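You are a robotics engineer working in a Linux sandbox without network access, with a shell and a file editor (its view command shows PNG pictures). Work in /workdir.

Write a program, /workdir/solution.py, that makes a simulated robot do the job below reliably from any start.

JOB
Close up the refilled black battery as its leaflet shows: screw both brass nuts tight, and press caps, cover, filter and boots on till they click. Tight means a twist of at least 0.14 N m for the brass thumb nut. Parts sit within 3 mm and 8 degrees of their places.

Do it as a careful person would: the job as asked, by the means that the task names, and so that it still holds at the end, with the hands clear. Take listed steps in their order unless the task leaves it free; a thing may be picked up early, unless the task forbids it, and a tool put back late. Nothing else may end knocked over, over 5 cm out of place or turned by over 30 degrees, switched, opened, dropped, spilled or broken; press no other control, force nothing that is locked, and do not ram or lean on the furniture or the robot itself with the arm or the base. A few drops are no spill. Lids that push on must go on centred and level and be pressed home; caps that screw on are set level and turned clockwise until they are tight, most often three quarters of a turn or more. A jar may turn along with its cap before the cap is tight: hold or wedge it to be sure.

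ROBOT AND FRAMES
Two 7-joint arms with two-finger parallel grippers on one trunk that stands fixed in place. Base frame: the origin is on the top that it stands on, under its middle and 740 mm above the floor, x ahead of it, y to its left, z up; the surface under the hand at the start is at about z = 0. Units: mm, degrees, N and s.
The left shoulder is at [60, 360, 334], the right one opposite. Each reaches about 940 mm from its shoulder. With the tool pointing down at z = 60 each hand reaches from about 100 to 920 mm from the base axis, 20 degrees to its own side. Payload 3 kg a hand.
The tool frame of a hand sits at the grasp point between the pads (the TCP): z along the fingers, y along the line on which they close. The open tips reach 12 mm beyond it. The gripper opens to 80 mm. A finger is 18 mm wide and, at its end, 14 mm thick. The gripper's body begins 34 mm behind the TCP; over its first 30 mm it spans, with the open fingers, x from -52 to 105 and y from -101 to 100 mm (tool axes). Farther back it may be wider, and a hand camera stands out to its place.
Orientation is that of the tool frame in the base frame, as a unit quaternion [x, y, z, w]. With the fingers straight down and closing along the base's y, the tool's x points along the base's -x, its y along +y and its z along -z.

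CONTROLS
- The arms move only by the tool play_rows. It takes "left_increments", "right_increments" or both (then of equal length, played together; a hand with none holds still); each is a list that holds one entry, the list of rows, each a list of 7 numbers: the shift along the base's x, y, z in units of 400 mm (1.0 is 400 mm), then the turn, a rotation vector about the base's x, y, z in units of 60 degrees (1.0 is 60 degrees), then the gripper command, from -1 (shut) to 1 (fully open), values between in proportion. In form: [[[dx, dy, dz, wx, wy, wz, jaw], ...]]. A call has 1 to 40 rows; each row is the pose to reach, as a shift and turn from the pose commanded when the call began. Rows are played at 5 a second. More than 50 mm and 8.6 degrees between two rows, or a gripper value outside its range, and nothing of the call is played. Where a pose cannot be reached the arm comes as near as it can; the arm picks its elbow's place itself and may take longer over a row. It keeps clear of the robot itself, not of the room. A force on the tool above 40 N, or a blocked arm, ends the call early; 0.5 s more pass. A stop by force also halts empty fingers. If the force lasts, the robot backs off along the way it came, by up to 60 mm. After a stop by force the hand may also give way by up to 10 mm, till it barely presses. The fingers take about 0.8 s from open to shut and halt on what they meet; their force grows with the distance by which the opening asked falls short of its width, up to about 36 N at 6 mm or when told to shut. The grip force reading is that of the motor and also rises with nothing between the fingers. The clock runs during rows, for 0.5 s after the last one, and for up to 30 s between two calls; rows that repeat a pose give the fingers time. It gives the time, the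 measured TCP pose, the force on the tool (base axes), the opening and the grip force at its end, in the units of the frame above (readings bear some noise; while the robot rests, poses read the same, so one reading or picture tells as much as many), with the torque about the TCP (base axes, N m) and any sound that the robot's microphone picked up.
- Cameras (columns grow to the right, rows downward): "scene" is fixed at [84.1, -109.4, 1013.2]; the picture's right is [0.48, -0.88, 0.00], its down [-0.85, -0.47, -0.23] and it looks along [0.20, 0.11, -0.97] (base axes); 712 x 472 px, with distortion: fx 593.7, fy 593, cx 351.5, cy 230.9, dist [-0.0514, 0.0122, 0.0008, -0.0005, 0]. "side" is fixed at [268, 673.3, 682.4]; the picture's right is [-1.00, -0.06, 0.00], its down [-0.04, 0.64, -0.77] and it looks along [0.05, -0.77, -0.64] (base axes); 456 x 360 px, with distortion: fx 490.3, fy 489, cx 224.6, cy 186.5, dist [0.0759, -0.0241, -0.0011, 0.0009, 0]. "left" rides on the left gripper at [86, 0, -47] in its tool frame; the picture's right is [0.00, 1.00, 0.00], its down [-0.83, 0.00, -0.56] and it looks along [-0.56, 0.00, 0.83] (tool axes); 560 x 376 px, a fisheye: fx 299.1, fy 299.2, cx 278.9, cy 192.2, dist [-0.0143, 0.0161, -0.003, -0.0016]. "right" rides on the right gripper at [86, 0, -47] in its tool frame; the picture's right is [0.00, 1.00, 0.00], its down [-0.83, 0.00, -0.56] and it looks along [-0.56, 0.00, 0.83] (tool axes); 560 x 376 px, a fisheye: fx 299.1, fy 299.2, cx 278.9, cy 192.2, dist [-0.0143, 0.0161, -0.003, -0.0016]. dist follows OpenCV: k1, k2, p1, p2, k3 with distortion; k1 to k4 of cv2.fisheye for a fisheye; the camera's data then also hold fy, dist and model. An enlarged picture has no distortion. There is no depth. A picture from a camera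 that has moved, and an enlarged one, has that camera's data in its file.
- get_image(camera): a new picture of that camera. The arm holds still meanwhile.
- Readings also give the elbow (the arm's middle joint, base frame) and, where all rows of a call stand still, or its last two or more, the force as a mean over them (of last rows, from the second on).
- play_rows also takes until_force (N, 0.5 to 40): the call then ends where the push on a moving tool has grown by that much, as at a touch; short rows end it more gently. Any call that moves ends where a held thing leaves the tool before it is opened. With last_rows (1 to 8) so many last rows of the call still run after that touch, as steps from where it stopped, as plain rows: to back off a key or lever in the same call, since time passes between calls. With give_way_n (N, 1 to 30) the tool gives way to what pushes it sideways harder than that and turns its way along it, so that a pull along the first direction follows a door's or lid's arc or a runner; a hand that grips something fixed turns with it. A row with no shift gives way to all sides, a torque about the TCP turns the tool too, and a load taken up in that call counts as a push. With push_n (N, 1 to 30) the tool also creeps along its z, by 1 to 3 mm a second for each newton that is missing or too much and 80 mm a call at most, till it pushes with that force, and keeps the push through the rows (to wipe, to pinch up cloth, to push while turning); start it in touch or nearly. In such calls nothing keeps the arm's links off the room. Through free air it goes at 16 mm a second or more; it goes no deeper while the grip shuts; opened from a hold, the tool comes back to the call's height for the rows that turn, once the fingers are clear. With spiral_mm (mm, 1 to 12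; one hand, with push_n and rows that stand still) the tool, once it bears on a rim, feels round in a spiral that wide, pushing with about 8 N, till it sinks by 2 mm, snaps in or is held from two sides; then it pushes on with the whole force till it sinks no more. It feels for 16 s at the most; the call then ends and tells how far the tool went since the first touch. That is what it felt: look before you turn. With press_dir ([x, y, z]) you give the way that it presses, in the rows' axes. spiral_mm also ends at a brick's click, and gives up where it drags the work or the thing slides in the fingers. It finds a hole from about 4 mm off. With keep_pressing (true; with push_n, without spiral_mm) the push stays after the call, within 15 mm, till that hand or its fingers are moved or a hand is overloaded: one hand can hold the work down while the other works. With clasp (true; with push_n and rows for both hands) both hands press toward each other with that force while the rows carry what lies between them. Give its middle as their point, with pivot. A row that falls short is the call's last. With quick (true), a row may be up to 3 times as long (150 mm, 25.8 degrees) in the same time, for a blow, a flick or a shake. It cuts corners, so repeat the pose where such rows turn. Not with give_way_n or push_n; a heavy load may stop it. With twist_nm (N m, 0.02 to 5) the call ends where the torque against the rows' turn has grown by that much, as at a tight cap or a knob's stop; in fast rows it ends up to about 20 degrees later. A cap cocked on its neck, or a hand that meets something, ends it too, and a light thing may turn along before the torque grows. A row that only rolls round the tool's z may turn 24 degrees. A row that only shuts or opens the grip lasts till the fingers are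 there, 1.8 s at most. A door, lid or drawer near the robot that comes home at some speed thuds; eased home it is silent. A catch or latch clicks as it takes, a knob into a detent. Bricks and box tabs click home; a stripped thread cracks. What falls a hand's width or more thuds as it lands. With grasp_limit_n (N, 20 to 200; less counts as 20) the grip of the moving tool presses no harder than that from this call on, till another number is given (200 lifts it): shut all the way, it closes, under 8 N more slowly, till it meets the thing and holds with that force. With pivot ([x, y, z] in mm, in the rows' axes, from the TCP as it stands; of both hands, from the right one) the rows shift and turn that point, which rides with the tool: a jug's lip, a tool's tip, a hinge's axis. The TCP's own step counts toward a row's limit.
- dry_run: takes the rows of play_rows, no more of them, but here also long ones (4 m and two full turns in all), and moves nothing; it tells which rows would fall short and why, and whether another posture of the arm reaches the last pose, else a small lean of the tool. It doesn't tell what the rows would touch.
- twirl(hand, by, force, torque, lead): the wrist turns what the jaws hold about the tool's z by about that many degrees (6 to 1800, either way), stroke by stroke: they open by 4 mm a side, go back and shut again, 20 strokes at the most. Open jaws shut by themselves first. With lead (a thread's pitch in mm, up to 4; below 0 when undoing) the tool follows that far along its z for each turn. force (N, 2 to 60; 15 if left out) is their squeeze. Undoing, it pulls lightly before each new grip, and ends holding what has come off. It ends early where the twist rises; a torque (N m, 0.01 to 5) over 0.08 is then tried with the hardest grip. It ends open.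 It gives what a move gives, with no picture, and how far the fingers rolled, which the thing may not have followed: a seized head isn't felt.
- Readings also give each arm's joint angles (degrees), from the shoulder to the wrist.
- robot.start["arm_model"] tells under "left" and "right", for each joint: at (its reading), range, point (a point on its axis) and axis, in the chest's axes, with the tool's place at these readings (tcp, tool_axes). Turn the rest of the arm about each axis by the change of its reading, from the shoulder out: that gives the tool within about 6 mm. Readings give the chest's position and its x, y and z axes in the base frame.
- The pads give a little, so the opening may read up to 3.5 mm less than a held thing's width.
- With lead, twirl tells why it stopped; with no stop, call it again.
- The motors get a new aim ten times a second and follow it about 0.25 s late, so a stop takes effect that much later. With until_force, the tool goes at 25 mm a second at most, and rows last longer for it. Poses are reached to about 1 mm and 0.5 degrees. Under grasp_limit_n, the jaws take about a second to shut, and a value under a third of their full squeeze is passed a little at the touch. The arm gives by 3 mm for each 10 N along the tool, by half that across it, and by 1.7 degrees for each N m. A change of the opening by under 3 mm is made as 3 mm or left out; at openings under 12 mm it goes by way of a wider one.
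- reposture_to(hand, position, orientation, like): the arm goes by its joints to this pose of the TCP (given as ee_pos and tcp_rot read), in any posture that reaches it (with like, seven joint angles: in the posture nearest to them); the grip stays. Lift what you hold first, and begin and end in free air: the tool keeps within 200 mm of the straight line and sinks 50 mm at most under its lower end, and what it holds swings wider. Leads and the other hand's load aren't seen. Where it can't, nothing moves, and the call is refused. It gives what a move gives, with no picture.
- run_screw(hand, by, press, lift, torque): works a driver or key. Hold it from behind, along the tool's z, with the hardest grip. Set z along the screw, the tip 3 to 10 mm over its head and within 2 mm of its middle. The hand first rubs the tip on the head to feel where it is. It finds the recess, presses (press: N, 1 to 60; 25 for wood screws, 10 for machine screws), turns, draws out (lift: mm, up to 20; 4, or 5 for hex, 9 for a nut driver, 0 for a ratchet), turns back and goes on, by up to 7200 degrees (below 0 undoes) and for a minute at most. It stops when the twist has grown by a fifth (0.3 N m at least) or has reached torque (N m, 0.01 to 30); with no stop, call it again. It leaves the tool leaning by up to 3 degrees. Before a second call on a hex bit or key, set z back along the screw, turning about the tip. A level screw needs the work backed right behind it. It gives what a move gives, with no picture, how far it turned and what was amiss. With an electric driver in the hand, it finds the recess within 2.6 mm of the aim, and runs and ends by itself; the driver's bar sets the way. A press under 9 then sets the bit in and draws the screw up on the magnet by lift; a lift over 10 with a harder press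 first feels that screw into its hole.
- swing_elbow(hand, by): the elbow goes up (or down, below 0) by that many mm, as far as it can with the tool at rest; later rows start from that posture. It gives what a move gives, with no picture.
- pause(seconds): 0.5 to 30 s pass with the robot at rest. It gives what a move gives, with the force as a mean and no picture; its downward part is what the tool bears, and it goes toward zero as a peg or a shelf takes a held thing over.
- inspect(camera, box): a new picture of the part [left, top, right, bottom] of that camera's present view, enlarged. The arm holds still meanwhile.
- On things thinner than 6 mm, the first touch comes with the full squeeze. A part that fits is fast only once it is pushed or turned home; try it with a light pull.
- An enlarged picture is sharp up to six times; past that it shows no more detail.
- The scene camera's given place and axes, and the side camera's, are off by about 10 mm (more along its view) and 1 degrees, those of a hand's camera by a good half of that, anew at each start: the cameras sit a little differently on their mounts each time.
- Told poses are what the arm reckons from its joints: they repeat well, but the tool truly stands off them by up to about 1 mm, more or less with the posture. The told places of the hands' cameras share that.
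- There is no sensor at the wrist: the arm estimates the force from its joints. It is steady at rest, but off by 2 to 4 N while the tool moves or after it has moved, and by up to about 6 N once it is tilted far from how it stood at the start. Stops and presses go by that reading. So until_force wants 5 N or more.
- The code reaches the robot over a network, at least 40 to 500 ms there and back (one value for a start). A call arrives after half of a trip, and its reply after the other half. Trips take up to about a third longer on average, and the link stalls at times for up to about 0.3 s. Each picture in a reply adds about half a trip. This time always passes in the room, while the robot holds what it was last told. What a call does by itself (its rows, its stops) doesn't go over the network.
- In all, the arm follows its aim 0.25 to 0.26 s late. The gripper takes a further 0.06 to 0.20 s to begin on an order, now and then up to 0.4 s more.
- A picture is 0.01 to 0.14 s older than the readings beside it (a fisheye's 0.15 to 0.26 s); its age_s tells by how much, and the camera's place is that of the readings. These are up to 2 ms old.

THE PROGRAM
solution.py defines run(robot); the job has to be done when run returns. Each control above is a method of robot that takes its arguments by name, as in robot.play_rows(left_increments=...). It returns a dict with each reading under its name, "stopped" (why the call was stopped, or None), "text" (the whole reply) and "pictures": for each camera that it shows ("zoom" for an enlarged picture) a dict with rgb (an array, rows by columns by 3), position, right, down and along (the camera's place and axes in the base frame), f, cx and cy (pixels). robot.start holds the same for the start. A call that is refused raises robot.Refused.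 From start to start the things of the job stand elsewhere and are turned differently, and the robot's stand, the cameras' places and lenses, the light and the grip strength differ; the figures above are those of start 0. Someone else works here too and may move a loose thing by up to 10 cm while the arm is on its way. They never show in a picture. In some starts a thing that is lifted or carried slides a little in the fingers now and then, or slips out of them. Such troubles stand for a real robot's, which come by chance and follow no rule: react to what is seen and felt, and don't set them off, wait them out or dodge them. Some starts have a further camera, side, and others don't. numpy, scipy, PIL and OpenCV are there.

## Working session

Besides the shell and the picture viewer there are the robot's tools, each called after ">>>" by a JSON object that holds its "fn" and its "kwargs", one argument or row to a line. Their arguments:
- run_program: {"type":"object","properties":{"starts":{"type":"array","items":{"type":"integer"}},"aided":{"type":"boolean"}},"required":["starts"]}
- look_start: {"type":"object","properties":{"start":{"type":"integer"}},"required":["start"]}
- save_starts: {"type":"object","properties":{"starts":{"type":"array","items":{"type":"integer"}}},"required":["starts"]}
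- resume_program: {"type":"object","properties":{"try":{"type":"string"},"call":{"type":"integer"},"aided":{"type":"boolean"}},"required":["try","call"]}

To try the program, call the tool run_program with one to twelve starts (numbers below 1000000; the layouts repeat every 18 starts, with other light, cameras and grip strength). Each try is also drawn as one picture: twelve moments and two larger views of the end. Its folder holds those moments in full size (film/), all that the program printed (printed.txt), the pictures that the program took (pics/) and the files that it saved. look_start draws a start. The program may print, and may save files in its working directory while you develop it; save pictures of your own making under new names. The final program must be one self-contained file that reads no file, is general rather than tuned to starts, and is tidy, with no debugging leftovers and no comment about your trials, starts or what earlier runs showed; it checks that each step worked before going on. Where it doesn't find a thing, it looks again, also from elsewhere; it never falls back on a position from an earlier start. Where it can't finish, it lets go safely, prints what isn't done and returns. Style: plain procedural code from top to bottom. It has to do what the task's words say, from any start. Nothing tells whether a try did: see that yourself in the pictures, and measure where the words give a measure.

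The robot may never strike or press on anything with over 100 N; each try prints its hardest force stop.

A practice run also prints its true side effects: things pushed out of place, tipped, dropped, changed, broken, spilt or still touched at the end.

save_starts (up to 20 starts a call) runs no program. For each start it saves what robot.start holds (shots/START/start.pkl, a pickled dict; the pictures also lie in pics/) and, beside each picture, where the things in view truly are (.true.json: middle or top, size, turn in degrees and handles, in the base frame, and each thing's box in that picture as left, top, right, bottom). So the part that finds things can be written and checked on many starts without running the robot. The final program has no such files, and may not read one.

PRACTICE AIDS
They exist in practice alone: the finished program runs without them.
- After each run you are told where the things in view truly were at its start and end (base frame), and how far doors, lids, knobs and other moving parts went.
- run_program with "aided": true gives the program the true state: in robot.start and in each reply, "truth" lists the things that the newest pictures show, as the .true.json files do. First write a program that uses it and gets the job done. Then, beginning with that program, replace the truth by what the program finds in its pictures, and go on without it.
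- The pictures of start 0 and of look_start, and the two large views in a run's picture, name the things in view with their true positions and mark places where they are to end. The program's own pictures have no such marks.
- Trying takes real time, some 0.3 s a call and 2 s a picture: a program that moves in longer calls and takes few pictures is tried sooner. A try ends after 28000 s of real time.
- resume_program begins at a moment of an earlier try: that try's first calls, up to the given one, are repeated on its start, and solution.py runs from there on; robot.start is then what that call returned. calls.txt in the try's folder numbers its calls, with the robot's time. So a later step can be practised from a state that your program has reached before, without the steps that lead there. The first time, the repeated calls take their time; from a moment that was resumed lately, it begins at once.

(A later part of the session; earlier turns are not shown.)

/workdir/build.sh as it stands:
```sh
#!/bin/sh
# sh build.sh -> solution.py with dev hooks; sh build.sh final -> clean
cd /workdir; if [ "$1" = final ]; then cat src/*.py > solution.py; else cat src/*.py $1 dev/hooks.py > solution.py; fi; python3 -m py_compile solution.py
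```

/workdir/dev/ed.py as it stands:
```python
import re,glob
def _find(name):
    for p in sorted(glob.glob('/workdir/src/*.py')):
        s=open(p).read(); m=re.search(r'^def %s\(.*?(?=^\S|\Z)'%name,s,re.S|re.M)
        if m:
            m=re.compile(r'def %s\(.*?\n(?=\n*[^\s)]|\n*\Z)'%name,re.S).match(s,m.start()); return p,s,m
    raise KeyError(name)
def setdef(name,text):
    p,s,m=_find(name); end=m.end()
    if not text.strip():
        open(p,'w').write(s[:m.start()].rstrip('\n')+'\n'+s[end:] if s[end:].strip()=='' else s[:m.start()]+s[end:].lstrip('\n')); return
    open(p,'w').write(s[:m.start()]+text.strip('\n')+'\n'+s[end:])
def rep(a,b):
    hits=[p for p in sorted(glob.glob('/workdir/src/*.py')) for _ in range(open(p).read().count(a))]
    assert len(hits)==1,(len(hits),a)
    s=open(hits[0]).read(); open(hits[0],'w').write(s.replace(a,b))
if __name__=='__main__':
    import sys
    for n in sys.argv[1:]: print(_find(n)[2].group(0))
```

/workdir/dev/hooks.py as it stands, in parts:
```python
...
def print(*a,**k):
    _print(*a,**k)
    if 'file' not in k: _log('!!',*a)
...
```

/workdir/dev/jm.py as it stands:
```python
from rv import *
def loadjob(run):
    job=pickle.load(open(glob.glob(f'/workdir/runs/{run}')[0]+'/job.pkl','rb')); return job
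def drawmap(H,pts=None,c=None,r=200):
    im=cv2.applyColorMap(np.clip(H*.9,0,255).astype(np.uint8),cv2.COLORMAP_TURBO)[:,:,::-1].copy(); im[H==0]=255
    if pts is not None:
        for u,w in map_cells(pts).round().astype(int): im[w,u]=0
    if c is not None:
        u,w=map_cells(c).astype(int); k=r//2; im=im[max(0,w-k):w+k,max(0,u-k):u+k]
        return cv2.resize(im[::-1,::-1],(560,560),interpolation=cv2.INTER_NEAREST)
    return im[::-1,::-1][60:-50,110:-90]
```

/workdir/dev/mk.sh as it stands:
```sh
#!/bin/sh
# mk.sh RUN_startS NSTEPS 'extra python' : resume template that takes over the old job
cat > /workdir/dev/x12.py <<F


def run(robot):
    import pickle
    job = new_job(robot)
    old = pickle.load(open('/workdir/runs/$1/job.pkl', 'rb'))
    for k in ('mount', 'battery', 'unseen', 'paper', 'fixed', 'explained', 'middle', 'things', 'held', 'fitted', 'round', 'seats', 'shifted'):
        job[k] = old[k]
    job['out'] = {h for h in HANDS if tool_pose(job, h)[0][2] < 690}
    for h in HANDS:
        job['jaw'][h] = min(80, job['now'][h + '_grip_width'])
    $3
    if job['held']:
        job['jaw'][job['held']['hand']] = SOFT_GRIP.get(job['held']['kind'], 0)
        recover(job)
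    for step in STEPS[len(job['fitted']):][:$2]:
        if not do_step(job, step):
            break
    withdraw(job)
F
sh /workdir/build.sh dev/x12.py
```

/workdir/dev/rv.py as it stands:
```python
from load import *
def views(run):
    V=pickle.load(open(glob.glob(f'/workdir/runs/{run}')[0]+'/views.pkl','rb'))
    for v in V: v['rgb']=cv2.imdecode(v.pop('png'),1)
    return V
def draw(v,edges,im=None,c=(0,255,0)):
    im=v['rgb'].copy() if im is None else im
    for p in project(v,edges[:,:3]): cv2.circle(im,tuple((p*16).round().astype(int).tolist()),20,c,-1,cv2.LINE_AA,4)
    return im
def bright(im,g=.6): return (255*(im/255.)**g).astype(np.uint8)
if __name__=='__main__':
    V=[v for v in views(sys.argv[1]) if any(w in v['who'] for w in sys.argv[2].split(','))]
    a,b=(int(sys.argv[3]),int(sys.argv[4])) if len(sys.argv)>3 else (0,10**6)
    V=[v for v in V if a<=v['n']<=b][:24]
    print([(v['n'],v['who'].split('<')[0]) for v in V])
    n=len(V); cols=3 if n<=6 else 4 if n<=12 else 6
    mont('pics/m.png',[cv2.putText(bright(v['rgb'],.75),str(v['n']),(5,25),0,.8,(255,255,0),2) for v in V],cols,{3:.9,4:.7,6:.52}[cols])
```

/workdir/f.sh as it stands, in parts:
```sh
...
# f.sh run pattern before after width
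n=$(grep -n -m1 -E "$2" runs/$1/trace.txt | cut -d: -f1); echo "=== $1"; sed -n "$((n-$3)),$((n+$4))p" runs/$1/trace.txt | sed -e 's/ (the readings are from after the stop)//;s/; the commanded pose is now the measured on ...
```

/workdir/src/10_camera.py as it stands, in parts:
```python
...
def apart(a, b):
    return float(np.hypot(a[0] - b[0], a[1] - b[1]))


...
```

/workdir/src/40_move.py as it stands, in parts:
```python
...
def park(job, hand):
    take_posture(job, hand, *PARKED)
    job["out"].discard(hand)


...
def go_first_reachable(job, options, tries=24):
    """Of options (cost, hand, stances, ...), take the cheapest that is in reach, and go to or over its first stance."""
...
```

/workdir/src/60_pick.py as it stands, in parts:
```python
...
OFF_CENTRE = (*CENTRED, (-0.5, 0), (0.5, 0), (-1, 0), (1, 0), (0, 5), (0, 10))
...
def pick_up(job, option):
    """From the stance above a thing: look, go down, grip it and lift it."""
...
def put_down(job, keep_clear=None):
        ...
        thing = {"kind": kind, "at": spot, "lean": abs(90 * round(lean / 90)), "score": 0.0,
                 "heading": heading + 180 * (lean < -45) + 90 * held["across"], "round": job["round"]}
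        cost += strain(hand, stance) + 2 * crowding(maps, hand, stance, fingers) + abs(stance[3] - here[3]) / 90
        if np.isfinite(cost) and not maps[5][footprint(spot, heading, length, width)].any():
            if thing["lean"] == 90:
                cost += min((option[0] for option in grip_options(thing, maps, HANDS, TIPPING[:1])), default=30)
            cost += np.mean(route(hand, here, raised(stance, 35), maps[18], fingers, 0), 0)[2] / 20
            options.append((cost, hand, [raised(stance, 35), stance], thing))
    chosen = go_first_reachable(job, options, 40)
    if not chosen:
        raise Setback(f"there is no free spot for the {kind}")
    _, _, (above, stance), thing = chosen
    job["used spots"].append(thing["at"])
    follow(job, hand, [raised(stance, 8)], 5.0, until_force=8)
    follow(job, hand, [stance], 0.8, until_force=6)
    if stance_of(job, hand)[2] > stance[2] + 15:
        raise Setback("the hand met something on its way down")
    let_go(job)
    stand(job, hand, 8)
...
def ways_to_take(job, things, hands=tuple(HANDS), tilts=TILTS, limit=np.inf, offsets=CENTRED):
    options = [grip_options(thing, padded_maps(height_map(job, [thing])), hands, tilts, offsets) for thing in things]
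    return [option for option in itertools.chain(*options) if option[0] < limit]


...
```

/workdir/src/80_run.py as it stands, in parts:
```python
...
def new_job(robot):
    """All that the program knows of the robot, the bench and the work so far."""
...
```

```bash
cd /workdir && grep -n -E 'let_go|^!!|  sight|push_batt|chose \([0-9.-]*, .[a-z]*., \[[-0-9.]*, [-0-9.]*, [12][0-9]\.0' runs/046*/trace.txt | sed -e 's/, /,/g' -e 's/Tz [-0-9.]* //' -e 's/F \[[^]]*\]//' | cut -c1-70 | grep -v -E 'sight|push_b' | head -22;  cat > dev/v5.py <<'E'
from jm import *
job=loadjob('046_start127'); V=views('046_start127')
T=[t for v in V for t in v['things'] if t['kind']=='nut' and apart(t['at'],(110,-260))<40]
last=None
for t in T:
    k=(*t['at'].round().tolist(),t.get('lean'),round(t.get('heading',0)))
    if k!=last:
        o=sorted(ways_to_take(job,[t],offsets=OFF_CENTRE),key=lambda o:o[0]); print(k,len(o),[(round(c),h[0],round(apart(s[1],t['at'])),round(s[1][3]%360)) for c,h,s,_ in o if h=='right'][:12] if last is None else '')
    last=k
E
python3 dev/v5.py | head -8
```

```text
49:  chose (3.7,'left',[21.0,-99.0,28.0,-204.0,-18.0],[64,16,26,140,17
59:  chose (12.8,'left',[341.0,120.0,28.0,-165.0,-18.0],[35,11,2,152,2
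62:73 1452.2 let_go<put_down  l [341.1,119.8,28.1]  w 35.1 0.1  
92:  chose (3.3,'left',[335.0,-292.0,28.0,-114.0,-18.0],[40,45,28,99,-
100:  chose (5.7,'left',[355.0,-224.0,28.0,-90.0,-18.0],[43,39,19,114,
103:115 1523.0 let_go<put_down  l [354.6,-223.8,28.1]  w 35.3 0.0  
232:!! nut: no hand can get at the nut
341:!! nut: no hand can get at the nut
450:!! nut: no hand can get at the nut
556:!! nut: no hand can get at the nut
668:!! nut: no hand can get at the nut
789:!! nut: no hand can get at the nut
910:!! nut: no hand can get at the nut
1028:!! nut: no hand can get at the nut
1133:!! nut: no hand can get at the nut
1234:!! nut: no hand can get at the nut
1354:!! nut: no hand can get at the nut
1476:  chose (44.3,'right',[112.0,-246.0,19.0,86.0,54.0],[42,-18,39,17
1488:  chose (6.4,'right',[191.0,124.0,19.0,15.0,54.0],[34,46,30,108,1
1491:1667 4256.7 let_go<put_down  r [191.6,124.2,18.6]  w 27.4 0.0  
1503:  chose (-5.3,'right',[176.0,125.0,16.0,286.0,-26.0],[30,43,54,11
1512:  chose (5.2,'right',[231.0,136.0,15.0,165.0,50.0],[61,36,24,120,
(112.0, -257.0, 90, -24) 92 [(22, 'r', 27, 61), (22, 'r', 14, 56), (23, 'r', 27, 56), (23, 'r', 4, 66), (25, 'r', 27, 51), (25, 'r', 5, 61), (27, 'r', 27, 66), (27, 'r', 14, 61), (29, 'r', 27, 41), (30, 'r', 14, 51), (31, 'r', 27, 46), (32, 'r', 27, 66)]
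(110.0, -260.0, 90, -25) 61 
(111.0, -261.0, 90, -24) 61 
(110.0, -260.0, 90, -25) 63 
```

```bash
cd /workdir && cat > /tmp/e.py <<'E'
import sys; sys.path.insert(0,'/workdir/dev')
from ed import *
rep('''    chosen = go_first_reachable(job, options, 40)
    if chosen:
        pick_up(job, chosen)''','''    chosen = go_first_reachable(job, options, 130)
    if chosen:
        pick_up(job, chosen)''')
E
python3 /tmp/e.py; awk 'length>120' src/*.py; grep -c "def unwind" src/40_move.py; sh dev/mk.sh 042_start127 1 "job['battery'] = job['battery'] - [42, 4, 0, 0]; job['shifted'] = False"
```

```text
1
```

>>> {"fn": "resume_program", "kwargs": {
  "try": "042_start127",
  "call": 685
}}

```text
start 127: the program ran to its end; ended at 2527 s after 614 calls; force stops 0; side effects: none; picture: runs/047_start127/film.png
truly, at the start (base frame, mm): refilled battery middle [228.0, -80.0, 58.0], turned -85.0 degrees; terminal spacer middle [120.0, -168.0, 5.0], turned -69.0 degrees; terminal spacer middle [91.0, 0.0, 5.0], turned 20.0 degrees; rubber valve cap middle [198.0, 122.0, 6.0], turned -62.0 degrees; rubber valve cap middle [440.0, 117.0, 6.0], turned -37.0 degrees; rubber valve cap middle [307.0, -129.0, 6.0], turned 129.0 degrees; rubber valve cap middle [142.0, 131.0, 6.0], turned 157.0 degrees; rubber valve cap middle [309.0, -69.0, 6.0], turned 167.0 degrees; rubber valve cap middle [60.0, -56.0, 6.0], turned 155.0 degrees; long valve cover middle [319.0, 234.0, 7.0], turned -80.0 degrees; white vent filter middle [259.0, 57.0, 9.0], turned 147.0 degrees; brass thumb nut middle [141.0, -66.0, 6.0], turned 107.0 degrees; brass thumb nut middle [297.0, -205.0, 6.0], turned -123.0 degrees; red terminal boot middle [21.0, -100.0, 15.0], turned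 156.0 degrees; black terminal boot middle [334.0, -292.0, 15.0], turned 146.0 degrees; leaflet middle [555.0, -145.0, 133.0], turned -87.0 degrees
truly, at the end (base frame, mm): refilled battery middle [269.0, -76.0, 58.0], turned -85.0 degrees; terminal spacer middle [305.0, -133.0, 98.0], turned -10.0 degrees; terminal spacer middle [293.0, -13.0, 98.0], turned 16.0 degrees; long valve cover middle [250.0, -78.0, 87.0], turned -85.0 degrees; white vent filter middle [300.0, -73.0, 95.0], turned 148.0 degrees; brass thumb nut middle [293.0, -12.0, 108.0], turned 106.0 degrees; brass thumb nut middle [305.0, -134.0, 108.0], turned 69.0 degrees; red terminal boot middle [185.0, 42.0, 13.0], turned 89.0 degrees; black terminal boot middle [355.0, -225.0, 15.0], turned 170.0 degrees
nut: the red boot slipped out of the fingers
nut: no hand can get at the nut
```

```bash
cd /workdir && cat > dev/x11.py <<'E'


def run(robot):
    job = new_job(robot); job['out'] = set()
    unwind(job, 'left')
    park(job, 'left')
    print(job['now']['left_joint angles'], job['now']['left_ee_pos'])
E
sh build.sh dev/x11.py
```

```text
(no output)
```

>>> {"fn": "resume_program", "kwargs": {
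  "try": "042_start129",
  "call": 600
}}

```text
start 129: the program ran to its end; ended at 1243 s after 8 calls; force stops 0; side effects: none; picture: runs/048_start129/film.png
truly, at the start (base frame, mm): refilled battery middle [214.0, -45.0, 58.0], turned 114.0 degrees; terminal spacer middle [114.0, -65.0, 5.0], turned -130.0 degrees; terminal spacer middle [94.0, -113.0, 5.0], turned -61.0 degrees; rubber valve cap middle [383.0, 111.0, 6.0], turned 177.0 degrees; rubber valve cap middle [410.0, -43.0, 6.0], turned 86.0 degrees; rubber valve cap middle [154.0, 152.0, 6.0], turned -132.0 degrees; rubber valve cap middle [60.0, -214.0, 6.0], turned 94.0 degrees; rubber valve cap middle [276.0, -201.0, 6.0], turned -174.0 degrees; rubber valve cap middle [384.0, -78.0, 6.0], turned -115.0 degrees; long valve cover middle [237.0, 161.0, 7.0], turned -96.0 degrees; white vent filter middle [364.0, -173.0, 9.0], turned 60.0 degrees; brass thumb nut middle [333.0, -303.0, 6.0], turned 86.0 degrees; brass thumb nut middle [329.0, -111.0, 6.0], turned -168.0 degrees; red terminal boot middle [320.0, -46.0, 15.0], turned 117.0 degrees; black terminal boot middle [114.0, -205.0, 15.0], turned 52.0 degrees; leaflet middle [544.0, -167.0, 133.0], turned -91.0 degrees
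truly, at the end (base frame, mm): refilled battery middle [213.0, -45.0, 58.0], turned 114.0 degrees; terminal spacer middle [161.0, -2.0, 99.0], turned 80.0 degrees; terminal spacer middle [211.0, -113.0, 98.0], turned -164.0 degrees; long valve cover middle [231.0, -37.0, 87.0], turned -66.0 degrees; white vent filter middle [185.0, -58.0, 95.0], turned -61.0 degrees; brass thumb nut middle [333.0, -303.0, 6.0], turned 86.0 degrees; brass thumb nut middle [211.0, -113.0, 108.0], turned -42.0 degrees; red terminal boot middle [320.0, -46.0, 15.0], turned 117.0 degrees; black terminal boot middle [114.0, -205.0, 15.0], turned 52.0 degrees
[-85.3, -0.3, 69.8, 60.2, 0.4, 119.9, -0.4] [505.6, 479.9, 705.9]
```

```bash
cd /workdir && sh build.sh && cp -r src dev/src_bak9 && python3 -m pyflakes src/00_head.py >/dev/null 2>&1; tail -3 solution.py
```

```text
        _pk.dump(_V,open('views.pkl','wb'))
        if _J: _pk.dump({k:v for k,v in _J[0].items() if k not in('robot','ground')},open('job.pkl','wb'))
        _log('cpu',_time.process_time())
```

>>> {"fn": "run_program", "kwargs": {
  "starts": [139,140,141,142,143,144,145,146,147,148,149,150]
}}

```text
start 139: the program ran to its end; ended at 1334 s after 541 calls; force stops 0; side effects: none; picture: runs/049_start139/film.png
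truly, at the start (base frame, mm): refilled battery middle [301.0, -122.0, 58.0], turned 8.0 degrees; terminal spacer middle [233.0, 101.0, 5.0], turned 28.0 degrees; terminal spacer middle [193.0, -184.0, 5.0], turned -56.0 degrees; rubber valve cap middle [237.0, 141.0, 6.0], turned -43.0 degrees; rubber valve cap middle [407.0, 138.0, 6.0], turned 178.0 degrees; rubber valve cap middle [143.0, 68.0, 6.0], turned 12.0 degrees; rubber valve cap middle [397.0, 179.0, 6.0], turned 169.0 degrees; rubber valve cap middle [278.0, 236.0, 6.0], turned -15.0 degrees; rubber valve cap middle [43.0, 75.0, 6.0], turned -73.0 degrees; long valve cover middle [385.0, 37.0, 7.0], turned -94.0 degrees; white vent filter middle [374.0, -253.0, 9.0], turned -80.0 degrees; brass thumb nut middle [424.0, -231.0, 6.0], turned 165.0 degrees; brass thumb nut middle [316.0, -246.0, 6.0], turned 141.0 degrees; red terminal boot middle [282.0, 36.0, 15.0], turned 128.0 degrees; black terminal boot middle [287.0, -38.0, 15.0], turned 81.0 degrees; plate pack middle [371.0, -316.0, 60.0], turned -90.0 degrees
truly, at the end (base frame, mm): refilled battery middle [260.0, -127.0, 58.0], turned 8.0 degrees; terminal spacer middle [233.0, 101.0, 5.0], turned 28.0 degrees; terminal spacer middle [174.0, 23.0, 5.0], turned 157.0 degrees; rubber valve cap middle [275.0, -144.0, 86.0], turned -119.0 degrees; rubber valve cap middle [228.0, -151.0, 86.0], turned 73.0 degrees; rubber valve cap middle [251.0, -147.0, 86.0], turned -39.0 degrees; rubber valve cap middle [205.0, -154.0, 86.0], turned 65.0 degrees; rubber valve cap middle [298.0, -141.0, 86.0], turned -119.0 degrees; rubber valve cap middle [321.0, -137.0, 86.0], turned 165.0 degrees; long valve cover middle [263.0, -146.0, 87.0], turned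 -172.0 degrees; white vent filter middle [374.0, -253.0, 9.0], turned -80.0 degrees; brass thumb nut middle [424.0, -231.0, 6.0], turned 165.0 degrees; brass thumb nut middle [316.0, -246.0, 6.0], turned 141.0 degrees; red terminal boot middle [282.0, 36.0, 15.0], turned 128.0 degrees; black terminal boot middle [340.0, 83.0, 15.0], turned 84.0 degrees
filter: no hand can get at the filter
filter: no hand can get at the filter
filter: no hand can get at the filter
filter: no hand can get at the filter
filter: no hand can get at the filter
filter: no hand can get at the filter
filter: no hand can get at the filter
filter: no hand can get at the filter
filter: no hand can get at the filter
filter: no hand can get at the filter
filter: no hand can get at the filter
filter: no hand can get at the filter
filter: no hand can get at the filter
filter: no hand can get at the filter
Not done: filter, spacer, spacer, nut, nut, black boot, red boot

start 140: the program ran to its end; ended at 962 s after 579 calls; force stops 0; side effects: none; picture: runs/049_start140/film.png
truly, at the start (base frame, mm): refilled battery middle [298.0, -20.0, 58.0], turned -90.0 degrees; terminal spacer middle [219.0, 86.0, 5.0], turned 131.0 degrees; terminal spacer middle [399.0, -194.0, 5.0], turned -58.0 degrees; rubber valve cap middle [269.0, 164.0, 6.0], turned 148.0 degrees; rubber valve cap middle [236.0, 239.0, 6.0], turned -2.0 degrees; rubber valve cap middle [408.0, 25.0, 6.0], turned 53.0 degrees; rubber valve cap middle [218.0, 131.0, 6.0], turned -122.0 degrees; rubber valve cap middle [249.0, -143.0, 6.0], turned -48.0 degrees; rubber valve cap middle [435.0, 171.0, 6.0], turned 19.0 degrees; long valve cover middle [365.0, 205.0, 7.0], turned 77.0 degrees; white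 vent filter middle [168.0, -90.0, 9.0], turned 133.0 degrees; brass thumb nut middle [385.0, 99.0, 6.0], turned -145.0 degrees; brass thumb nut middle [189.0, -175.0, 6.0], turned 137.0 degrees; red terminal boot middle [295.0, -180.0, 15.0], turned 78.0 degrees; black terminal boot middle [418.0, -137.0, 15.0], turned -4.0 degrees; leaflet middle [582.0, 510.0, 133.0], turned -90.0 degrees
truly, at the end (base frame, mm): refilled battery middle [300.0, -20.0, 58.0], turned -90.0 degrees; terminal spacer middle [329.0, -80.0, 98.0], turned 132.0 degrees; terminal spacer middle [330.0, 41.0, 98.0], turned -57.0 degrees; rubber valve cap middle [281.0, 16.0, 86.0], turned 100.0 degrees; rubber valve cap middle [281.0, 39.0, 86.0], turned -27.0 degrees; rubber valve cap middle [281.0, -55.0, 86.0], turned -16.0 degrees; rubber valve cap middle [281.0, -8.0, 86.0], turned -119.0 degrees; rubber valve cap middle [280.0, -78.0, 86.0], turned 6.0 degrees; rubber valve cap middle [281.0, -31.0, 86.0], turned 84.0 degrees; long valve cover middle [281.0, -19.0, 87.0], turned 89.0 degrees; white vent filter middle [331.0, -20.0, 95.0], turned 146.0 degrees; brass thumb nut middle [330.0, 41.0, 108.0], turned -157.0 degrees; brass thumb nut middle [329.0, -81.0, 108.0], turned 144.0 degrees; red terminal boot middle [330.0, 41.0, 105.0], turned 117.0 degrees; black terminal boot middle [329.0, -81.0, 105.0], turned 78.0 degrees
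The battery is closed up.

start 141: the program ran to its end; ended at 1407 s after 793 calls; force stops 0; side effects: none; picture: runs/049_start141/film.png
truly, at the start (base frame, mm): refilled battery middle [136.0, 115.0, 58.0], turned 16.0 degrees; terminal spacer middle [421.0, -191.0, 5.0], turned -91.0 degrees; terminal spacer middle [239.0, -321.0, 5.0], turned -45.0 degrees; rubber valve cap middle [474.0, -46.0, 6.0], turned 66.0 degrees; rubber valve cap middle [245.0, -265.0, 6.0], turned -5.0 degrees; rubber valve cap middle [465.0, -162.0, 6.0], turned -15.0 degrees; rubber valve cap middle [379.0, -232.0, 6.0], turned -168.0 degrees; rubber valve cap middle [273.0, 85.0, 6.0], turned 23.0 degrees; rubber valve cap middle [180.0, 6.0, 6.0], turned -149.0 degrees; long valve cover middle [374.0, 131.0, 7.0], turned -64.0 degrees; white vent filter middle [255.0, -127.0, 9.0], turned 49.0 degrees; brass thumb nut middle [88.0, -97.0, 6.0], turned -127.0 degrees; brass thumb nut middle [311.0, -332.0, 6.0], turned 37.0 degrees; red terminal boot middle [355.0, -53.0, 15.0], turned 12.0 degrees; black terminal boot middle [425.0, -233.0, 15.0], turned -139.0 degrees; plate pack middle [371.0, -416.0, 60.0], turned -90.0 degrees
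truly, at the end (base frame, mm): refilled battery middle [136.0, 116.0, 58.0], turned 16.0 degrees; terminal spacer middle [69.0, 129.0, 98.0], turned -20.0 degrees; terminal spacer middle [187.0, 162.0, 98.0], turned -75.0 degrees; rubber valve cap middle [130.0, 95.0, 86.0], turned 69.0 degrees; rubber valve cap middle [198.0, 114.0, 86.0], turned -73.0 degrees; rubber valve cap middle [107.0, 88.0, 86.0], turned 158.0 degrees; rubber valve cap middle [175.0, 108.0, 86.0], turned -174.0 degrees; rubber valve cap middle [152.0, 101.0, 86.0], turned 113.0 degrees; rubber valve cap middle [85.0, 82.0, 86.0], turned -63.0 degrees; long valve cover middle [141.0, 98.0, 87.0], turned 16.0 degrees; white vent filter middle [127.0, 146.0, 95.0], turned 69.0 degrees; brass thumb nut middle [69.0, 128.0, 108.0], turned 40.0 degrees; brass thumb nut middle [186.0, 162.0, 108.0], turned -7.0 degrees; red terminal boot middle [69.0, 128.0, 105.0], turned 78.0 degrees; black terminal boot middle [186.0, 162.0, 105.0], turned -149.0 degrees
The battery is closed up.

start 142: the program ran to its end; ended at 1408 s after 823 calls; force stops 1, the hardest at 40 N; side effects: none; picture: runs/049_start142/film.png
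truly, at the start (base frame, mm): refilled battery middle [292.0, -64.0, 58.0], turned 90.0 degrees; terminal spacer middle [431.0, -211.0, 5.0], turned -168.0 degrees; terminal spacer middle [201.0, -139.0, 5.0], turned -178.0 degrees; rubber valve cap middle [91.0, 160.0, 6.0], turned -95.0 degrees; rubber valve cap middle [237.0, 158.0, 6.0], turned 160.0 degrees; rubber valve cap middle [178.0, 141.0, 6.0], turned 96.0 degrees; rubber valve cap middle [135.0, -106.0, 6.0], turned -124.0 degrees; rubber valve cap middle [179.0, -97.0, 6.0], turned -140.0 degrees; rubber valve cap middle [386.0, 85.0, 6.0], turned 159.0 degrees; long valve cover middle [441.0, 39.0, 7.0], turned 85.0 degrees; white vent filter middle [282.0, -276.0, 9.0], turned 63.0 degrees; brass thumb nut middle [80.0, -242.0, 6.0], turned -173.0 degrees; brass thumb nut middle [309.0, 42.0, 6.0], turned -103.0 degrees; red terminal boot middle [367.0, -183.0, 15.0], turned 121.0 degrees; black terminal boot middle [207.0, -200.0, 15.0], turned -40.0 degrees; leaflet middle [582.0, 460.0, 133.0], turned -90.0 degrees
truly, at the end (base frame, mm): refilled battery middle [291.0, -64.0, 58.0], turned 90.0 degrees; terminal spacer middle [261.0, -125.0, 98.0], turned 93.0 degrees; terminal spacer middle [261.0, -3.0, 98.0], turned 177.0 degrees; long valve cover middle [310.0, -63.0, 87.0], turned 90.0 degrees; white vent filter middle [260.0, -64.0, 95.0], turned 51.0 degrees; brass thumb nut middle [260.0, -3.0, 108.0], turned 74.0 degrees; brass thumb nut middle [261.0, -125.0, 108.0], turned -136.0 degrees; red terminal boot middle [261.0, -125.0, 105.0], turned -172.0 degrees; black terminal boot middle [260.0, -3.0, 105.0], turned -61.0 degrees
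cover: stopped in row 14 (left hand): the force on the tool passed its limit at 40 N (the readings are from after the stop); the commanded pose is now the measured one
The battery is closed up.

start 143: the program ran to its end; ended at 1596 s after 784 calls; force stops 0; side effects: none; picture: runs/049_start143/film.png
truly, at the start (base frame, mm): refilled battery middle [274.0, -56.0, 58.0], turned 98.0 degrees; terminal spacer middle [390.0, -122.0, 5.0], turned -24.0 degrees; terminal spacer middle [432.0, -242.0, 5.0], turned 137.0 degrees; rubber valve cap middle [168.0, 148.0, 6.0], turned 142.0 degrees; rubber valve cap middle [216.0, 96.0, 6.0], turned 134.0 degrees; rubber valve cap middle [267.0, 238.0, 6.0], turned 150.0 degrees; rubber valve cap middle [215.0, 225.0, 6.0], turned 6.0 degrees; rubber valve cap middle [148.0, 4.0, 6.0], turned 18.0 degrees; rubber valve cap middle [194.0, -144.0, 6.0], turned 137.0 degrees; long valve cover middle [370.0, 184.0, 7.0], turned -79.0 degrees; white vent filter middle [316.0, -250.0, 9.0], turned 79.0 degrees; brass thumb nut middle [366.0, -84.0, 6.0], turned -3.0 degrees; brass thumb nut middle [394.0, -238.0, 6.0], turned -174.0 degrees; red terminal boot middle [323.0, -202.0, 15.0], turned -145.0 degrees; black terminal boot middle [94.0, -46.0, 15.0], turned -138.0 degrees; leaflet middle [604.0, 64.0, 133.0], turned -86.0 degrees
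truly, at the end (base frame, mm): refilled battery middle [272.0, -55.0, 58.0], turned 98.0 degrees; terminal spacer middle [252.0, -120.0, 98.0], turned 90.0 degrees; terminal spacer middle [234.0, 0.0, 98.0], turned 69.0 degrees; rubber valve cap middle [290.0, -41.0, 86.0], turned 110.0 degrees; rubber valve cap middle [296.0, -88.0, 86.0], turned 154.0 degrees; rubber valve cap middle [293.0, -64.0, 86.0], turned 166.0 degrees; rubber valve cap middle [286.0, -18.0, 86.0], turned -8.0 degrees; rubber valve cap middle [300.0, -111.0, 86.0], turned -14.0 degrees; rubber valve cap middle [283.0, 5.0, 86.0], turned 67.0 degrees; long valve cover middle [291.0, -53.0, 87.0], turned -82.0 degrees; white vent filter middle [242.0, -60.0, 95.0], turned 130.0 degrees; brass thumb nut middle [234.0, 1.0, 108.0], turned -41.0 degrees; brass thumb nut middle [251.0, -120.0, 108.0], turned -154.0 degrees; red terminal boot middle [251.0, -120.0, 105.0], turned -150.0 degrees; black terminal boot middle [234.0, 1.0, 105.0], turned -139.0 degrees
black boot: the arm fell short of its aim
The battery is closed up.

start 144: the program ran to its end; ended at 5239 s after 2926 calls; force stops 0; side effects: none; picture: runs/049_start144/film.png
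truly, at the start (base frame, mm): refilled battery middle [305.0, 13.0, 58.0], turned 96.0 degrees; terminal spacer middle [248.0, -257.0, 5.0], turned -154.0 degrees; terminal spacer middle [325.0, -209.0, 5.0], turned -71.0 degrees; rubber valve cap middle [385.0, 208.0, 6.0], turned 132.0 degrees; rubber valve cap middle [204.0, 106.0, 6.0], turned -94.0 degrees; rubber valve cap middle [209.0, 1.0, 6.0], turned 18.0 degrees; rubber valve cap middle [216.0, 46.0, 6.0], turned 117.0 degrees; rubber valve cap middle [171.0, 117.0, 6.0], turned -31.0 degrees; rubber valve cap middle [159.0, 184.0, 6.0], turned -177.0 degrees; long valve cover middle [413.0, 69.0, 7.0], turned -100.0 degrees; white vent filter middle [110.0, 26.0, 9.0], turned -26.0 degrees; brass thumb nut middle [284.0, 141.0, 6.0], turned 70.0 degrees; brass thumb nut middle [359.0, -166.0, 6.0], turned -42.0 degrees; red terminal boot middle [171.0, 50.0, 15.0], turned 145.0 degrees; black terminal boot middle [349.0, -257.0, 15.0], turned -1.0 degrees; leaflet middle [589.0, -37.0, 133.0], turned -87.0 degrees
truly, at the end (base frame, mm): refilled battery middle [305.0, 13.0, 58.0], turned 96.0 degrees; terminal spacer middle [248.0, -257.0, 5.0], turned -154.0 degrees; terminal spacer middle [325.0, -209.0, 5.0], turned -71.0 degrees; rubber valve cap middle [327.0, -20.0, 86.0], turned 106.0 degrees; rubber valve cap middle [325.0, 4.0, 86.0], turned 164.0 degrees; rubber valve cap middle [322.0, 27.0, 86.0], turned 69.0 degrees; rubber valve cap middle [320.0, 50.0, 86.0], turned -93.0 degrees; rubber valve cap middle [335.0, 10.0, 89.0], turned 126.0 degrees; rubber valve cap middle [330.0, -43.0, 86.0], turned 162.0 degrees; long valve cover middle [413.0, 69.0, 7.0], turned -100.0 degrees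; white vent filter middle [110.0, 26.0, 9.0], turned -26.0 degrees; brass thumb nut middle [284.0, 141.0, 6.0], turned 70.0 degrees; brass thumb nut middle [359.0, -166.0, 6.0], turned -42.0 degrees; red terminal boot middle [171.0, 50.0, 15.0], turned 145.0 degrees; black terminal boot middle [349.0, -257.0, 15.0], turned -1.0 degrees
cap: the cap slipped out of the fingers
cap: the cap has not clicked
cap: the cap is not on its place
cap: the arm fell short of its aim
cap: no hand can get at the cap
cap: no cap is to be seen
cap: no cap is to be seen
cap: no cap is to be seen
cap: no cap is to be seen
cap: no cap is to be seen
cap: no cap is to be seen
cap: no cap is to be seen
cap: no cap is to be seen
cap: no cap is to be seen
cap: no cap is to be seen
cap: no cap is to be seen
cap: no cap is to be seen
cap: no cap is to be seen
Not done: cap, cover, filter, spacer, spacer, nut, nut, black boot, red boot

start 145: the program ran to its end; ended at 1767 s after 931 calls; force stops 1, the hardest at 67 N; side effects: none; picture: runs/049_start145/film.png
truly, at the start (base frame, mm): refilled battery middle [228.0, -80.0, 58.0], turned -85.0 degrees; terminal spacer middle [120.0, -168.0, 5.0], turned -69.0 degrees; terminal spacer middle [91.0, 0.0, 5.0], turned 20.0 degrees; rubber valve cap middle [198.0, 122.0, 6.0], turned -62.0 degrees; rubber valve cap middle [440.0, 117.0, 6.0], turned -37.0 degrees; rubber valve cap middle [307.0, -129.0, 6.0], turned 129.0 degrees; rubber valve cap middle [142.0, 131.0, 6.0], turned 157.0 degrees; rubber valve cap middle [309.0, -69.0, 6.0], turned 167.0 degrees; rubber valve cap middle [60.0, -56.0, 6.0], turned 155.0 degrees; long valve cover middle [319.0, 234.0, 7.0], turned -80.0 degrees; white vent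 filter middle [259.0, 57.0, 9.0], turned 147.0 degrees; brass thumb nut middle [141.0, -66.0, 6.0], turned 107.0 degrees; brass thumb nut middle [297.0, -205.0, 6.0], turned -123.0 degrees; red terminal boot middle [21.0, -100.0, 15.0], turned 156.0 degrees; black terminal boot middle [334.0, -292.0, 15.0], turned 146.0 degrees; leaflet middle [555.0, -145.0, 133.0], turned -87.0 degrees
truly, at the end (base frame, mm): refilled battery middle [229.0, -79.0, 58.0], turned -85.0 degrees; terminal spacer middle [264.0, -138.0, 98.0], turned -38.0 degrees; terminal spacer middle [255.0, -16.0, 98.0], turned 15.0 degrees; rubber valve cap middle [210.0, -69.0, 86.0], turned -99.0 degrees; rubber valve cap middle [215.0, -139.0, 86.0], turned -115.0 degrees; rubber valve cap middle [206.0, -22.0, 86.0], turned 129.0 degrees; rubber valve cap middle [211.0, -92.0, 86.0], turned 170.0 degrees; rubber valve cap middle [213.0, -116.0, 86.0], turned -32.0 degrees; long valve cover middle [210.0, -81.0, 87.0], turned -86.0 degrees; white vent filter middle [260.0, -77.0, 95.0], turned 165.0 degrees; brass thumb nut middle [264.0, -138.0, 108.0], turned 147.0 degrees; brass thumb nut middle [254.0, -16.0, 108.0], turned -159.0 degrees; red terminal boot middle [254.0, -16.0, 105.0], turned 152.0 degrees; black terminal boot middle [264.0, -138.0, 105.0], turned -162.0 degrees
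cap: the arm fell short of its aim
cap: the fingers did not close on the cap
black boot: the black boot slipped out of the fingers
red boot: the red boot slipped out of the fingers
The battery is closed up.

start 146: the program ran to its end; ended at 1251 s after 739 calls; force stops 0; side effects: none; picture: runs/049_start146/film.png
truly, at the start (base frame, mm): refilled battery middle [152.0, -78.0, 58.0], turned 154.0 degrees; terminal spacer middle [186.0, 66.0, 5.0], turned 163.0 degrees; terminal spacer middle [340.0, -122.0, 5.0], turned -28.0 degrees; rubber valve cap middle [245.0, 35.0, 6.0], turned 8.0 degrees; rubber valve cap middle [226.0, -178.0, 6.0], turned -71.0 degrees; rubber valve cap middle [369.0, -70.0, 6.0], turned 38.0 degrees; rubber valve cap middle [-3.0, -198.0, 6.0], turned 154.0 degrees; rubber valve cap middle [382.0, 16.0, 6.0], turned -52.0 degrees; rubber valve cap middle [355.0, -238.0, 6.0], turned -14.0 degrees; long valve cover middle [331.0, 77.0, 7.0], turned -90.0 degrees; white vent filter middle [186.0, -298.0, 9.0], turned -85.0 degrees; brass thumb nut middle [290.0, -259.0, 6.0], turned 98.0 degrees; brass thumb nut middle [158.0, -250.0, 6.0], turned -143.0 degrees; red terminal boot middle [243.0, -244.0, 15.0], turned 106.0 degrees; black terminal boot middle [375.0, -293.0, 15.0], turned 41.0 degrees; leaflet middle [553.0, -54.0, 133.0], turned -86.0 degrees
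truly, at the end (base frame, mm): refilled battery middle [151.0, -79.0, 58.0], turned 154.0 degrees; terminal spacer middle [83.0, -79.0, 98.0], turned 109.0 degrees; terminal spacer middle [193.0, -134.0, 98.0], turned -23.0 degrees; rubber valve cap middle [128.0, -47.0, 86.0], turned -86.0 degrees; rubber valve cap middle [107.0, -36.0, 86.0], turned -165.0 degrees; rubber valve cap middle [191.0, -78.0, 86.0], turned 143.0 degrees; rubber valve cap middle [149.0, -57.0, 86.0], turned 44.0 degrees; rubber valve cap middle [170.0, -67.0, 86.0], turned -72.0 degrees; rubber valve cap middle [213.0, -88.0, 86.0], turned 68.0 degrees; long valve cover middle [160.0, -62.0, 87.0], turned -26.0 degrees; white vent filter middle [138.0, -107.0, 95.0], turned -93.0 degrees; brass thumb nut middle [193.0, -133.0, 108.0], turned -147.0 degrees; brass thumb nut middle [83.0, -79.0, 108.0], turned 163.0 degrees; red terminal boot middle [193.0, -133.0, 105.0], turned 160.0 degrees; black terminal boot middle [83.0, -79.0, 105.0], turned -18.0 degrees
cap: the cap is no longer where it was seen
filter: the arm fell short of its aim
The battery is closed up.

start 147: the program ran to its end; ended at 1293 s after 743 calls; force stops 0; side effects: none; picture: runs/049_start147/film.png
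truly, at the start (base frame, mm): refilled battery middle [214.0, -45.0, 58.0], turned 114.0 degrees; terminal spacer middle [114.0, -65.0, 5.0], turned -130.0 degrees; terminal spacer middle [94.0, -113.0, 5.0], turned -61.0 degrees; rubber valve cap middle [383.0, 111.0, 6.0], turned 177.0 degrees; rubber valve cap middle [410.0, -43.0, 6.0], turned 86.0 degrees; rubber valve cap middle [154.0, 152.0, 6.0], turned -132.0 degrees; rubber valve cap middle [60.0, -214.0, 6.0], turned 94.0 degrees; rubber valve cap middle [276.0, -201.0, 6.0], turned -174.0 degrees; rubber valve cap middle [384.0, -78.0, 6.0], turned -115.0 degrees; long valve cover middle [237.0, 161.0, 7.0], turned -96.0 degrees; white vent filter middle [364.0, -173.0, 9.0], turned 60.0 degrees; brass thumb nut middle [333.0, -303.0, 6.0], turned 86.0 degrees; brass thumb nut middle [329.0, -111.0, 6.0], turned -168.0 degrees; red terminal boot middle [320.0, -46.0, 15.0], turned 117.0 degrees; black terminal boot middle [114.0, -205.0, 15.0], turned 52.0 degrees; leaflet middle [544.0, -167.0, 133.0], turned -91.0 degrees
truly, at the end (base frame, mm): refilled battery middle [213.0, -43.0, 58.0], turned 113.0 degrees; terminal spacer middle [162.0, 2.0, 98.0], turned -7.0 degrees; terminal spacer middle [209.0, -111.0, 98.0], turned -148.0 degrees; rubber valve cap middle [253.0, -90.0, 86.0], turned -168.0 degrees; rubber valve cap middle [226.0, -25.0, 86.0], turned 32.0 degrees; rubber valve cap middle [217.0, -3.0, 86.0], turned -143.0 degrees; rubber valve cap middle [208.0, 18.0, 86.0], turned 140.0 degrees; rubber valve cap middle [244.0, -68.0, 86.0], turned -30.0 degrees; rubber valve cap middle [235.0, -47.0, 86.0], turned -151.0 degrees; long valve cover middle [231.0, -36.0, 87.0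], turned -68.0 degrees; white vent filter middle [184.0, -55.0, 95.0], turned -61.0 degrees; brass thumb nut middle [162.0, 2.0, 108.0], turned 78.0 degrees; brass thumb nut middle [209.0, -111.0, 108.0], turned -128.0 degrees; red terminal boot middle [209.0, -111.0, 105.0], turned 110.0 degrees; black terminal boot middle [162.0, 2.0, 105.0], turned -47.0 degrees
The battery is closed up.

start 148: the program ran to its end; ended at 1411 s after 708 calls; force stops 0; side effects: none; picture: runs/049_start148/film.png
truly, at the start (base frame, mm): refilled battery middle [261.0, -30.0, 58.0], turned -101.0 degrees; terminal spacer middle [358.0, 87.0, 5.0], turned 176.0 degrees; terminal spacer middle [149.0, 8.0, 5.0], turned 50.0 degrees; rubber valve cap middle [398.0, 0.0, 6.0], turned 83.0 degrees; rubber valve cap middle [352.0, 181.0, 6.0], turned -33.0 degrees; rubber valve cap middle [398.0, 55.0, 6.0], turned 76.0 degrees; rubber valve cap middle [254.0, 138.0, 6.0], turned 163.0 degrees; rubber valve cap middle [210.0, 184.0, 6.0], turned -179.0 degrees; rubber valve cap middle [241.0, 261.0, 6.0], turned 127.0 degrees; long valve cover middle [126.0, 198.0, 7.0], turned 89.0 degrees; white vent filter middle [432.0, 18.0, 9.0], turned 64.0 degrees; brass thumb nut middle [348.0, -47.0, 6.0], turned -102.0 degrees; brass thumb nut middle [352.0, -185.0, 6.0], turned 35.0 degrees; red terminal boot middle [130.0, -148.0, 15.0], turned 163.0 degrees; black terminal boot middle [403.0, -64.0, 15.0], turned 16.0 degrees; leaflet middle [611.0, -10.0, 133.0], turned -83.0 degrees
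truly, at the end (base frame, mm): refilled battery middle [263.0, -30.0, 58.0], turned -101.0 degrees; terminal spacer middle [304.0, 24.0, 98.0], turned 56.0 degrees; terminal spacer middle [281.0, -96.0, 98.0], turned 12.0 degrees; rubber valve cap middle [233.0, -84.0, 86.0], turned 120.0 degrees; rubber valve cap middle [251.0, 8.0, 86.0], turned -62.0 degrees; rubber valve cap middle [237.0, -61.0, 86.0], turned 81.0 degrees; rubber valve cap middle [246.0, -15.0, 86.0], turned 7.0 degrees; rubber valve cap middle [255.0, 32.0, 86.0], turned 140.0 degrees; rubber valve cap middle [242.0, -38.0, 86.0], turned 93.0 degrees; long valve cover middle [244.0, -26.0, 87.0], turned 79.0 degrees; white vent filter middle [293.0, -36.0, 95.0], turned 28.0 degrees; brass thumb nut middle [280.0, -95.0, 108.0], turned 109.0 degrees; brass thumb nut middle [304.0, 24.0, 108.0], turned 31.0 degrees; red terminal boot middle [304.0, 24.0, 105.0], turned -179.0 degrees; black terminal boot middle [280.0, -95.0, 105.0], turned 14.0 degrees
cover: the cover sits askew in the fingers
nut: the nut is not tight
The battery is closed up.

start 149: the program ran to its end; ended at 1197 s after 694 calls; force stops 0; side effects: none; picture: runs/049_start149/film.png
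truly, at the start (base frame, mm): refilled battery middle [344.0, -103.0, 58.0], turned -1.0 degrees; terminal spacer middle [321.0, -319.0, 5.0], turned 10.0 degrees; terminal spacer middle [236.0, -38.0, 5.0], turned -133.0 degrees; rubber valve cap middle [289.0, 164.0, 6.0], turned -91.0 degrees; rubber valve cap middle [100.0, -98.0, 6.0], turned 177.0 degrees; rubber valve cap middle [311.0, 115.0, 6.0], turned -110.0 degrees; rubber valve cap middle [280.0, -217.0, 6.0], turned -90.0 degrees; rubber valve cap middle [114.0, -9.0, 6.0], turned 120.0 degrees; rubber valve cap middle [121.0, -56.0, 6.0], turned -161.0 degrees; long valve cover middle [401.0, 71.0, 7.0], turned -107.0 degrees; white vent filter middle [295.0, -254.0, 9.0], turned -36.0 degrees; brass thumb nut middle [245.0, -312.0, 6.0], turned 5.0 degrees; brass thumb nut middle [420.0, -312.0, 6.0], turned -57.0 degrees; red terminal boot middle [53.0, -148.0, 15.0], turned -148.0 degrees; black terminal boot middle [373.0, -207.0, 15.0], turned 43.0 degrees; plate pack middle [371.0, -416.0, 60.0], turned -90.0 degrees
truly, at the end (base frame, mm): refilled battery middle [344.0, -102.0, 58.0], turned -1.0 degrees; terminal spacer middle [283.0, -70.0, 98.0], turned -81.0 degrees; terminal spacer middle [406.0, -73.0, 98.0], turned -60.0 degrees; rubber valve cap middle [402.0, -122.0, 86.0], turned -159.0 degrees; rubber valve cap middle [331.0, -120.0, 86.0], turned 80.0 degrees; rubber valve cap middle [285.0, -119.0, 86.0], turned 10.0 degrees; rubber valve cap middle [378.0, -121.0, 86.0], turned -19.0 degrees; rubber valve cap middle [308.0, -120.0, 86.0], turned 162.0 degrees; rubber valve cap middle [355.0, -121.0, 86.0], turned 179.0 degrees; long valve cover middle [343.0, -121.0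, 87.0], turned 178.0 degrees; white vent filter middle [344.0, -71.0, 95.0], turned 1.0 degrees; brass thumb nut middle [405.0, -73.0, 108.0], turned 0.0 degrees; brass thumb nut middle [283.0, -70.0, 108.0], turned -57.0 degrees; red terminal boot middle [283.0, -70.0, 105.0], turned 157.0 degrees; black terminal boot middle [405.0, -73.0, 105.0], turned -69.0 degrees
cap: the cap is no longer where it was seen
cap: the cap slipped out of the fingers
The battery is closed up.

start 150: the program ran to its end; ended at 1182 s after 680 calls; force stops 0; side effects: none; picture: runs/049_start150/film.png
truly, at the start (base frame, mm): refilled battery middle [323.0, 9.0, 58.0], turned 94.0 degrees; terminal spacer middle [220.0, 103.0, 5.0], turned -75.0 degrees; terminal spacer middle [414.0, 48.0, 5.0], turned -156.0 degrees; rubber valve cap middle [185.0, -53.0, 6.0], turned -152.0 degrees; rubber valve cap middle [258.0, 188.0, 6.0], turned -165.0 degrees; rubber valve cap middle [414.0, -19.0, 6.0], turned -170.0 degrees; rubber valve cap middle [349.0, -125.0, 6.0], turned 113.0 degrees; rubber valve cap middle [260.0, 229.0, 6.0], turned -25.0 degrees; rubber valve cap middle [226.0, 184.0, 6.0], turned 84.0 degrees; long valve cover middle [405.0, 200.0, 7.0], turned -98.0 degrees; white vent filter middle [146.0, -130.0, 9.0], turned -132.0 degrees; brass thumb nut middle [462.0, 88.0, 6.0], turned -145.0 degrees; brass thumb nut middle [235.0, -168.0, 6.0], turned 104.0 degrees; red terminal boot middle [171.0, -4.0, 15.0], turned 0.0 degrees; black terminal boot middle [226.0, -28.0, 15.0], turned 165.0 degrees; plate pack middle [371.0, -316.0, 60.0], turned -90.0 degrees
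truly, at the end (base frame, mm): refilled battery middle [322.0, 10.0, 58.0], turned 94.0 degrees; terminal spacer middle [296.0, -53.0, 98.0], turned -55.0 degrees; terminal spacer middle [287.0, 68.0, 98.0], turned 140.0 degrees; rubber valve cap middle [338.0, 46.0, 86.0], turned -122.0 degrees; rubber valve cap middle [342.0, -1.0, 86.0], turned 145.0 degrees; rubber valve cap middle [337.0, 70.0, 86.0], turned -134.0 degrees; rubber valve cap middle [340.0, 23.0, 86.0], turned 121.0 degrees; rubber valve cap middle [345.0, -48.0, 86.0], turned -47.0 degrees; rubber valve cap middle [343.0, -24.0, 86.0], turned 3.0 degrees; long valve cover middle [341.0, 11.0, 87.0], turned -86.0 degrees; white vent filter middle [291.0, 8.0, 95.0], turned -173.0 degrees; brass thumb nut middle [288.0, 68.0, 108.0], turned 134.0 degrees; brass thumb nut middle [296.0, -53.0, 108.0], turned 79.0 degrees; red terminal boot middle [296.0, -53.0, 105.0], turned -69.0 degrees; black terminal boot middle [288.0, 68.0, 105.0], turned 125.0 degrees
black boot: the black boot slipped out of the fingers
The battery is closed up.
```

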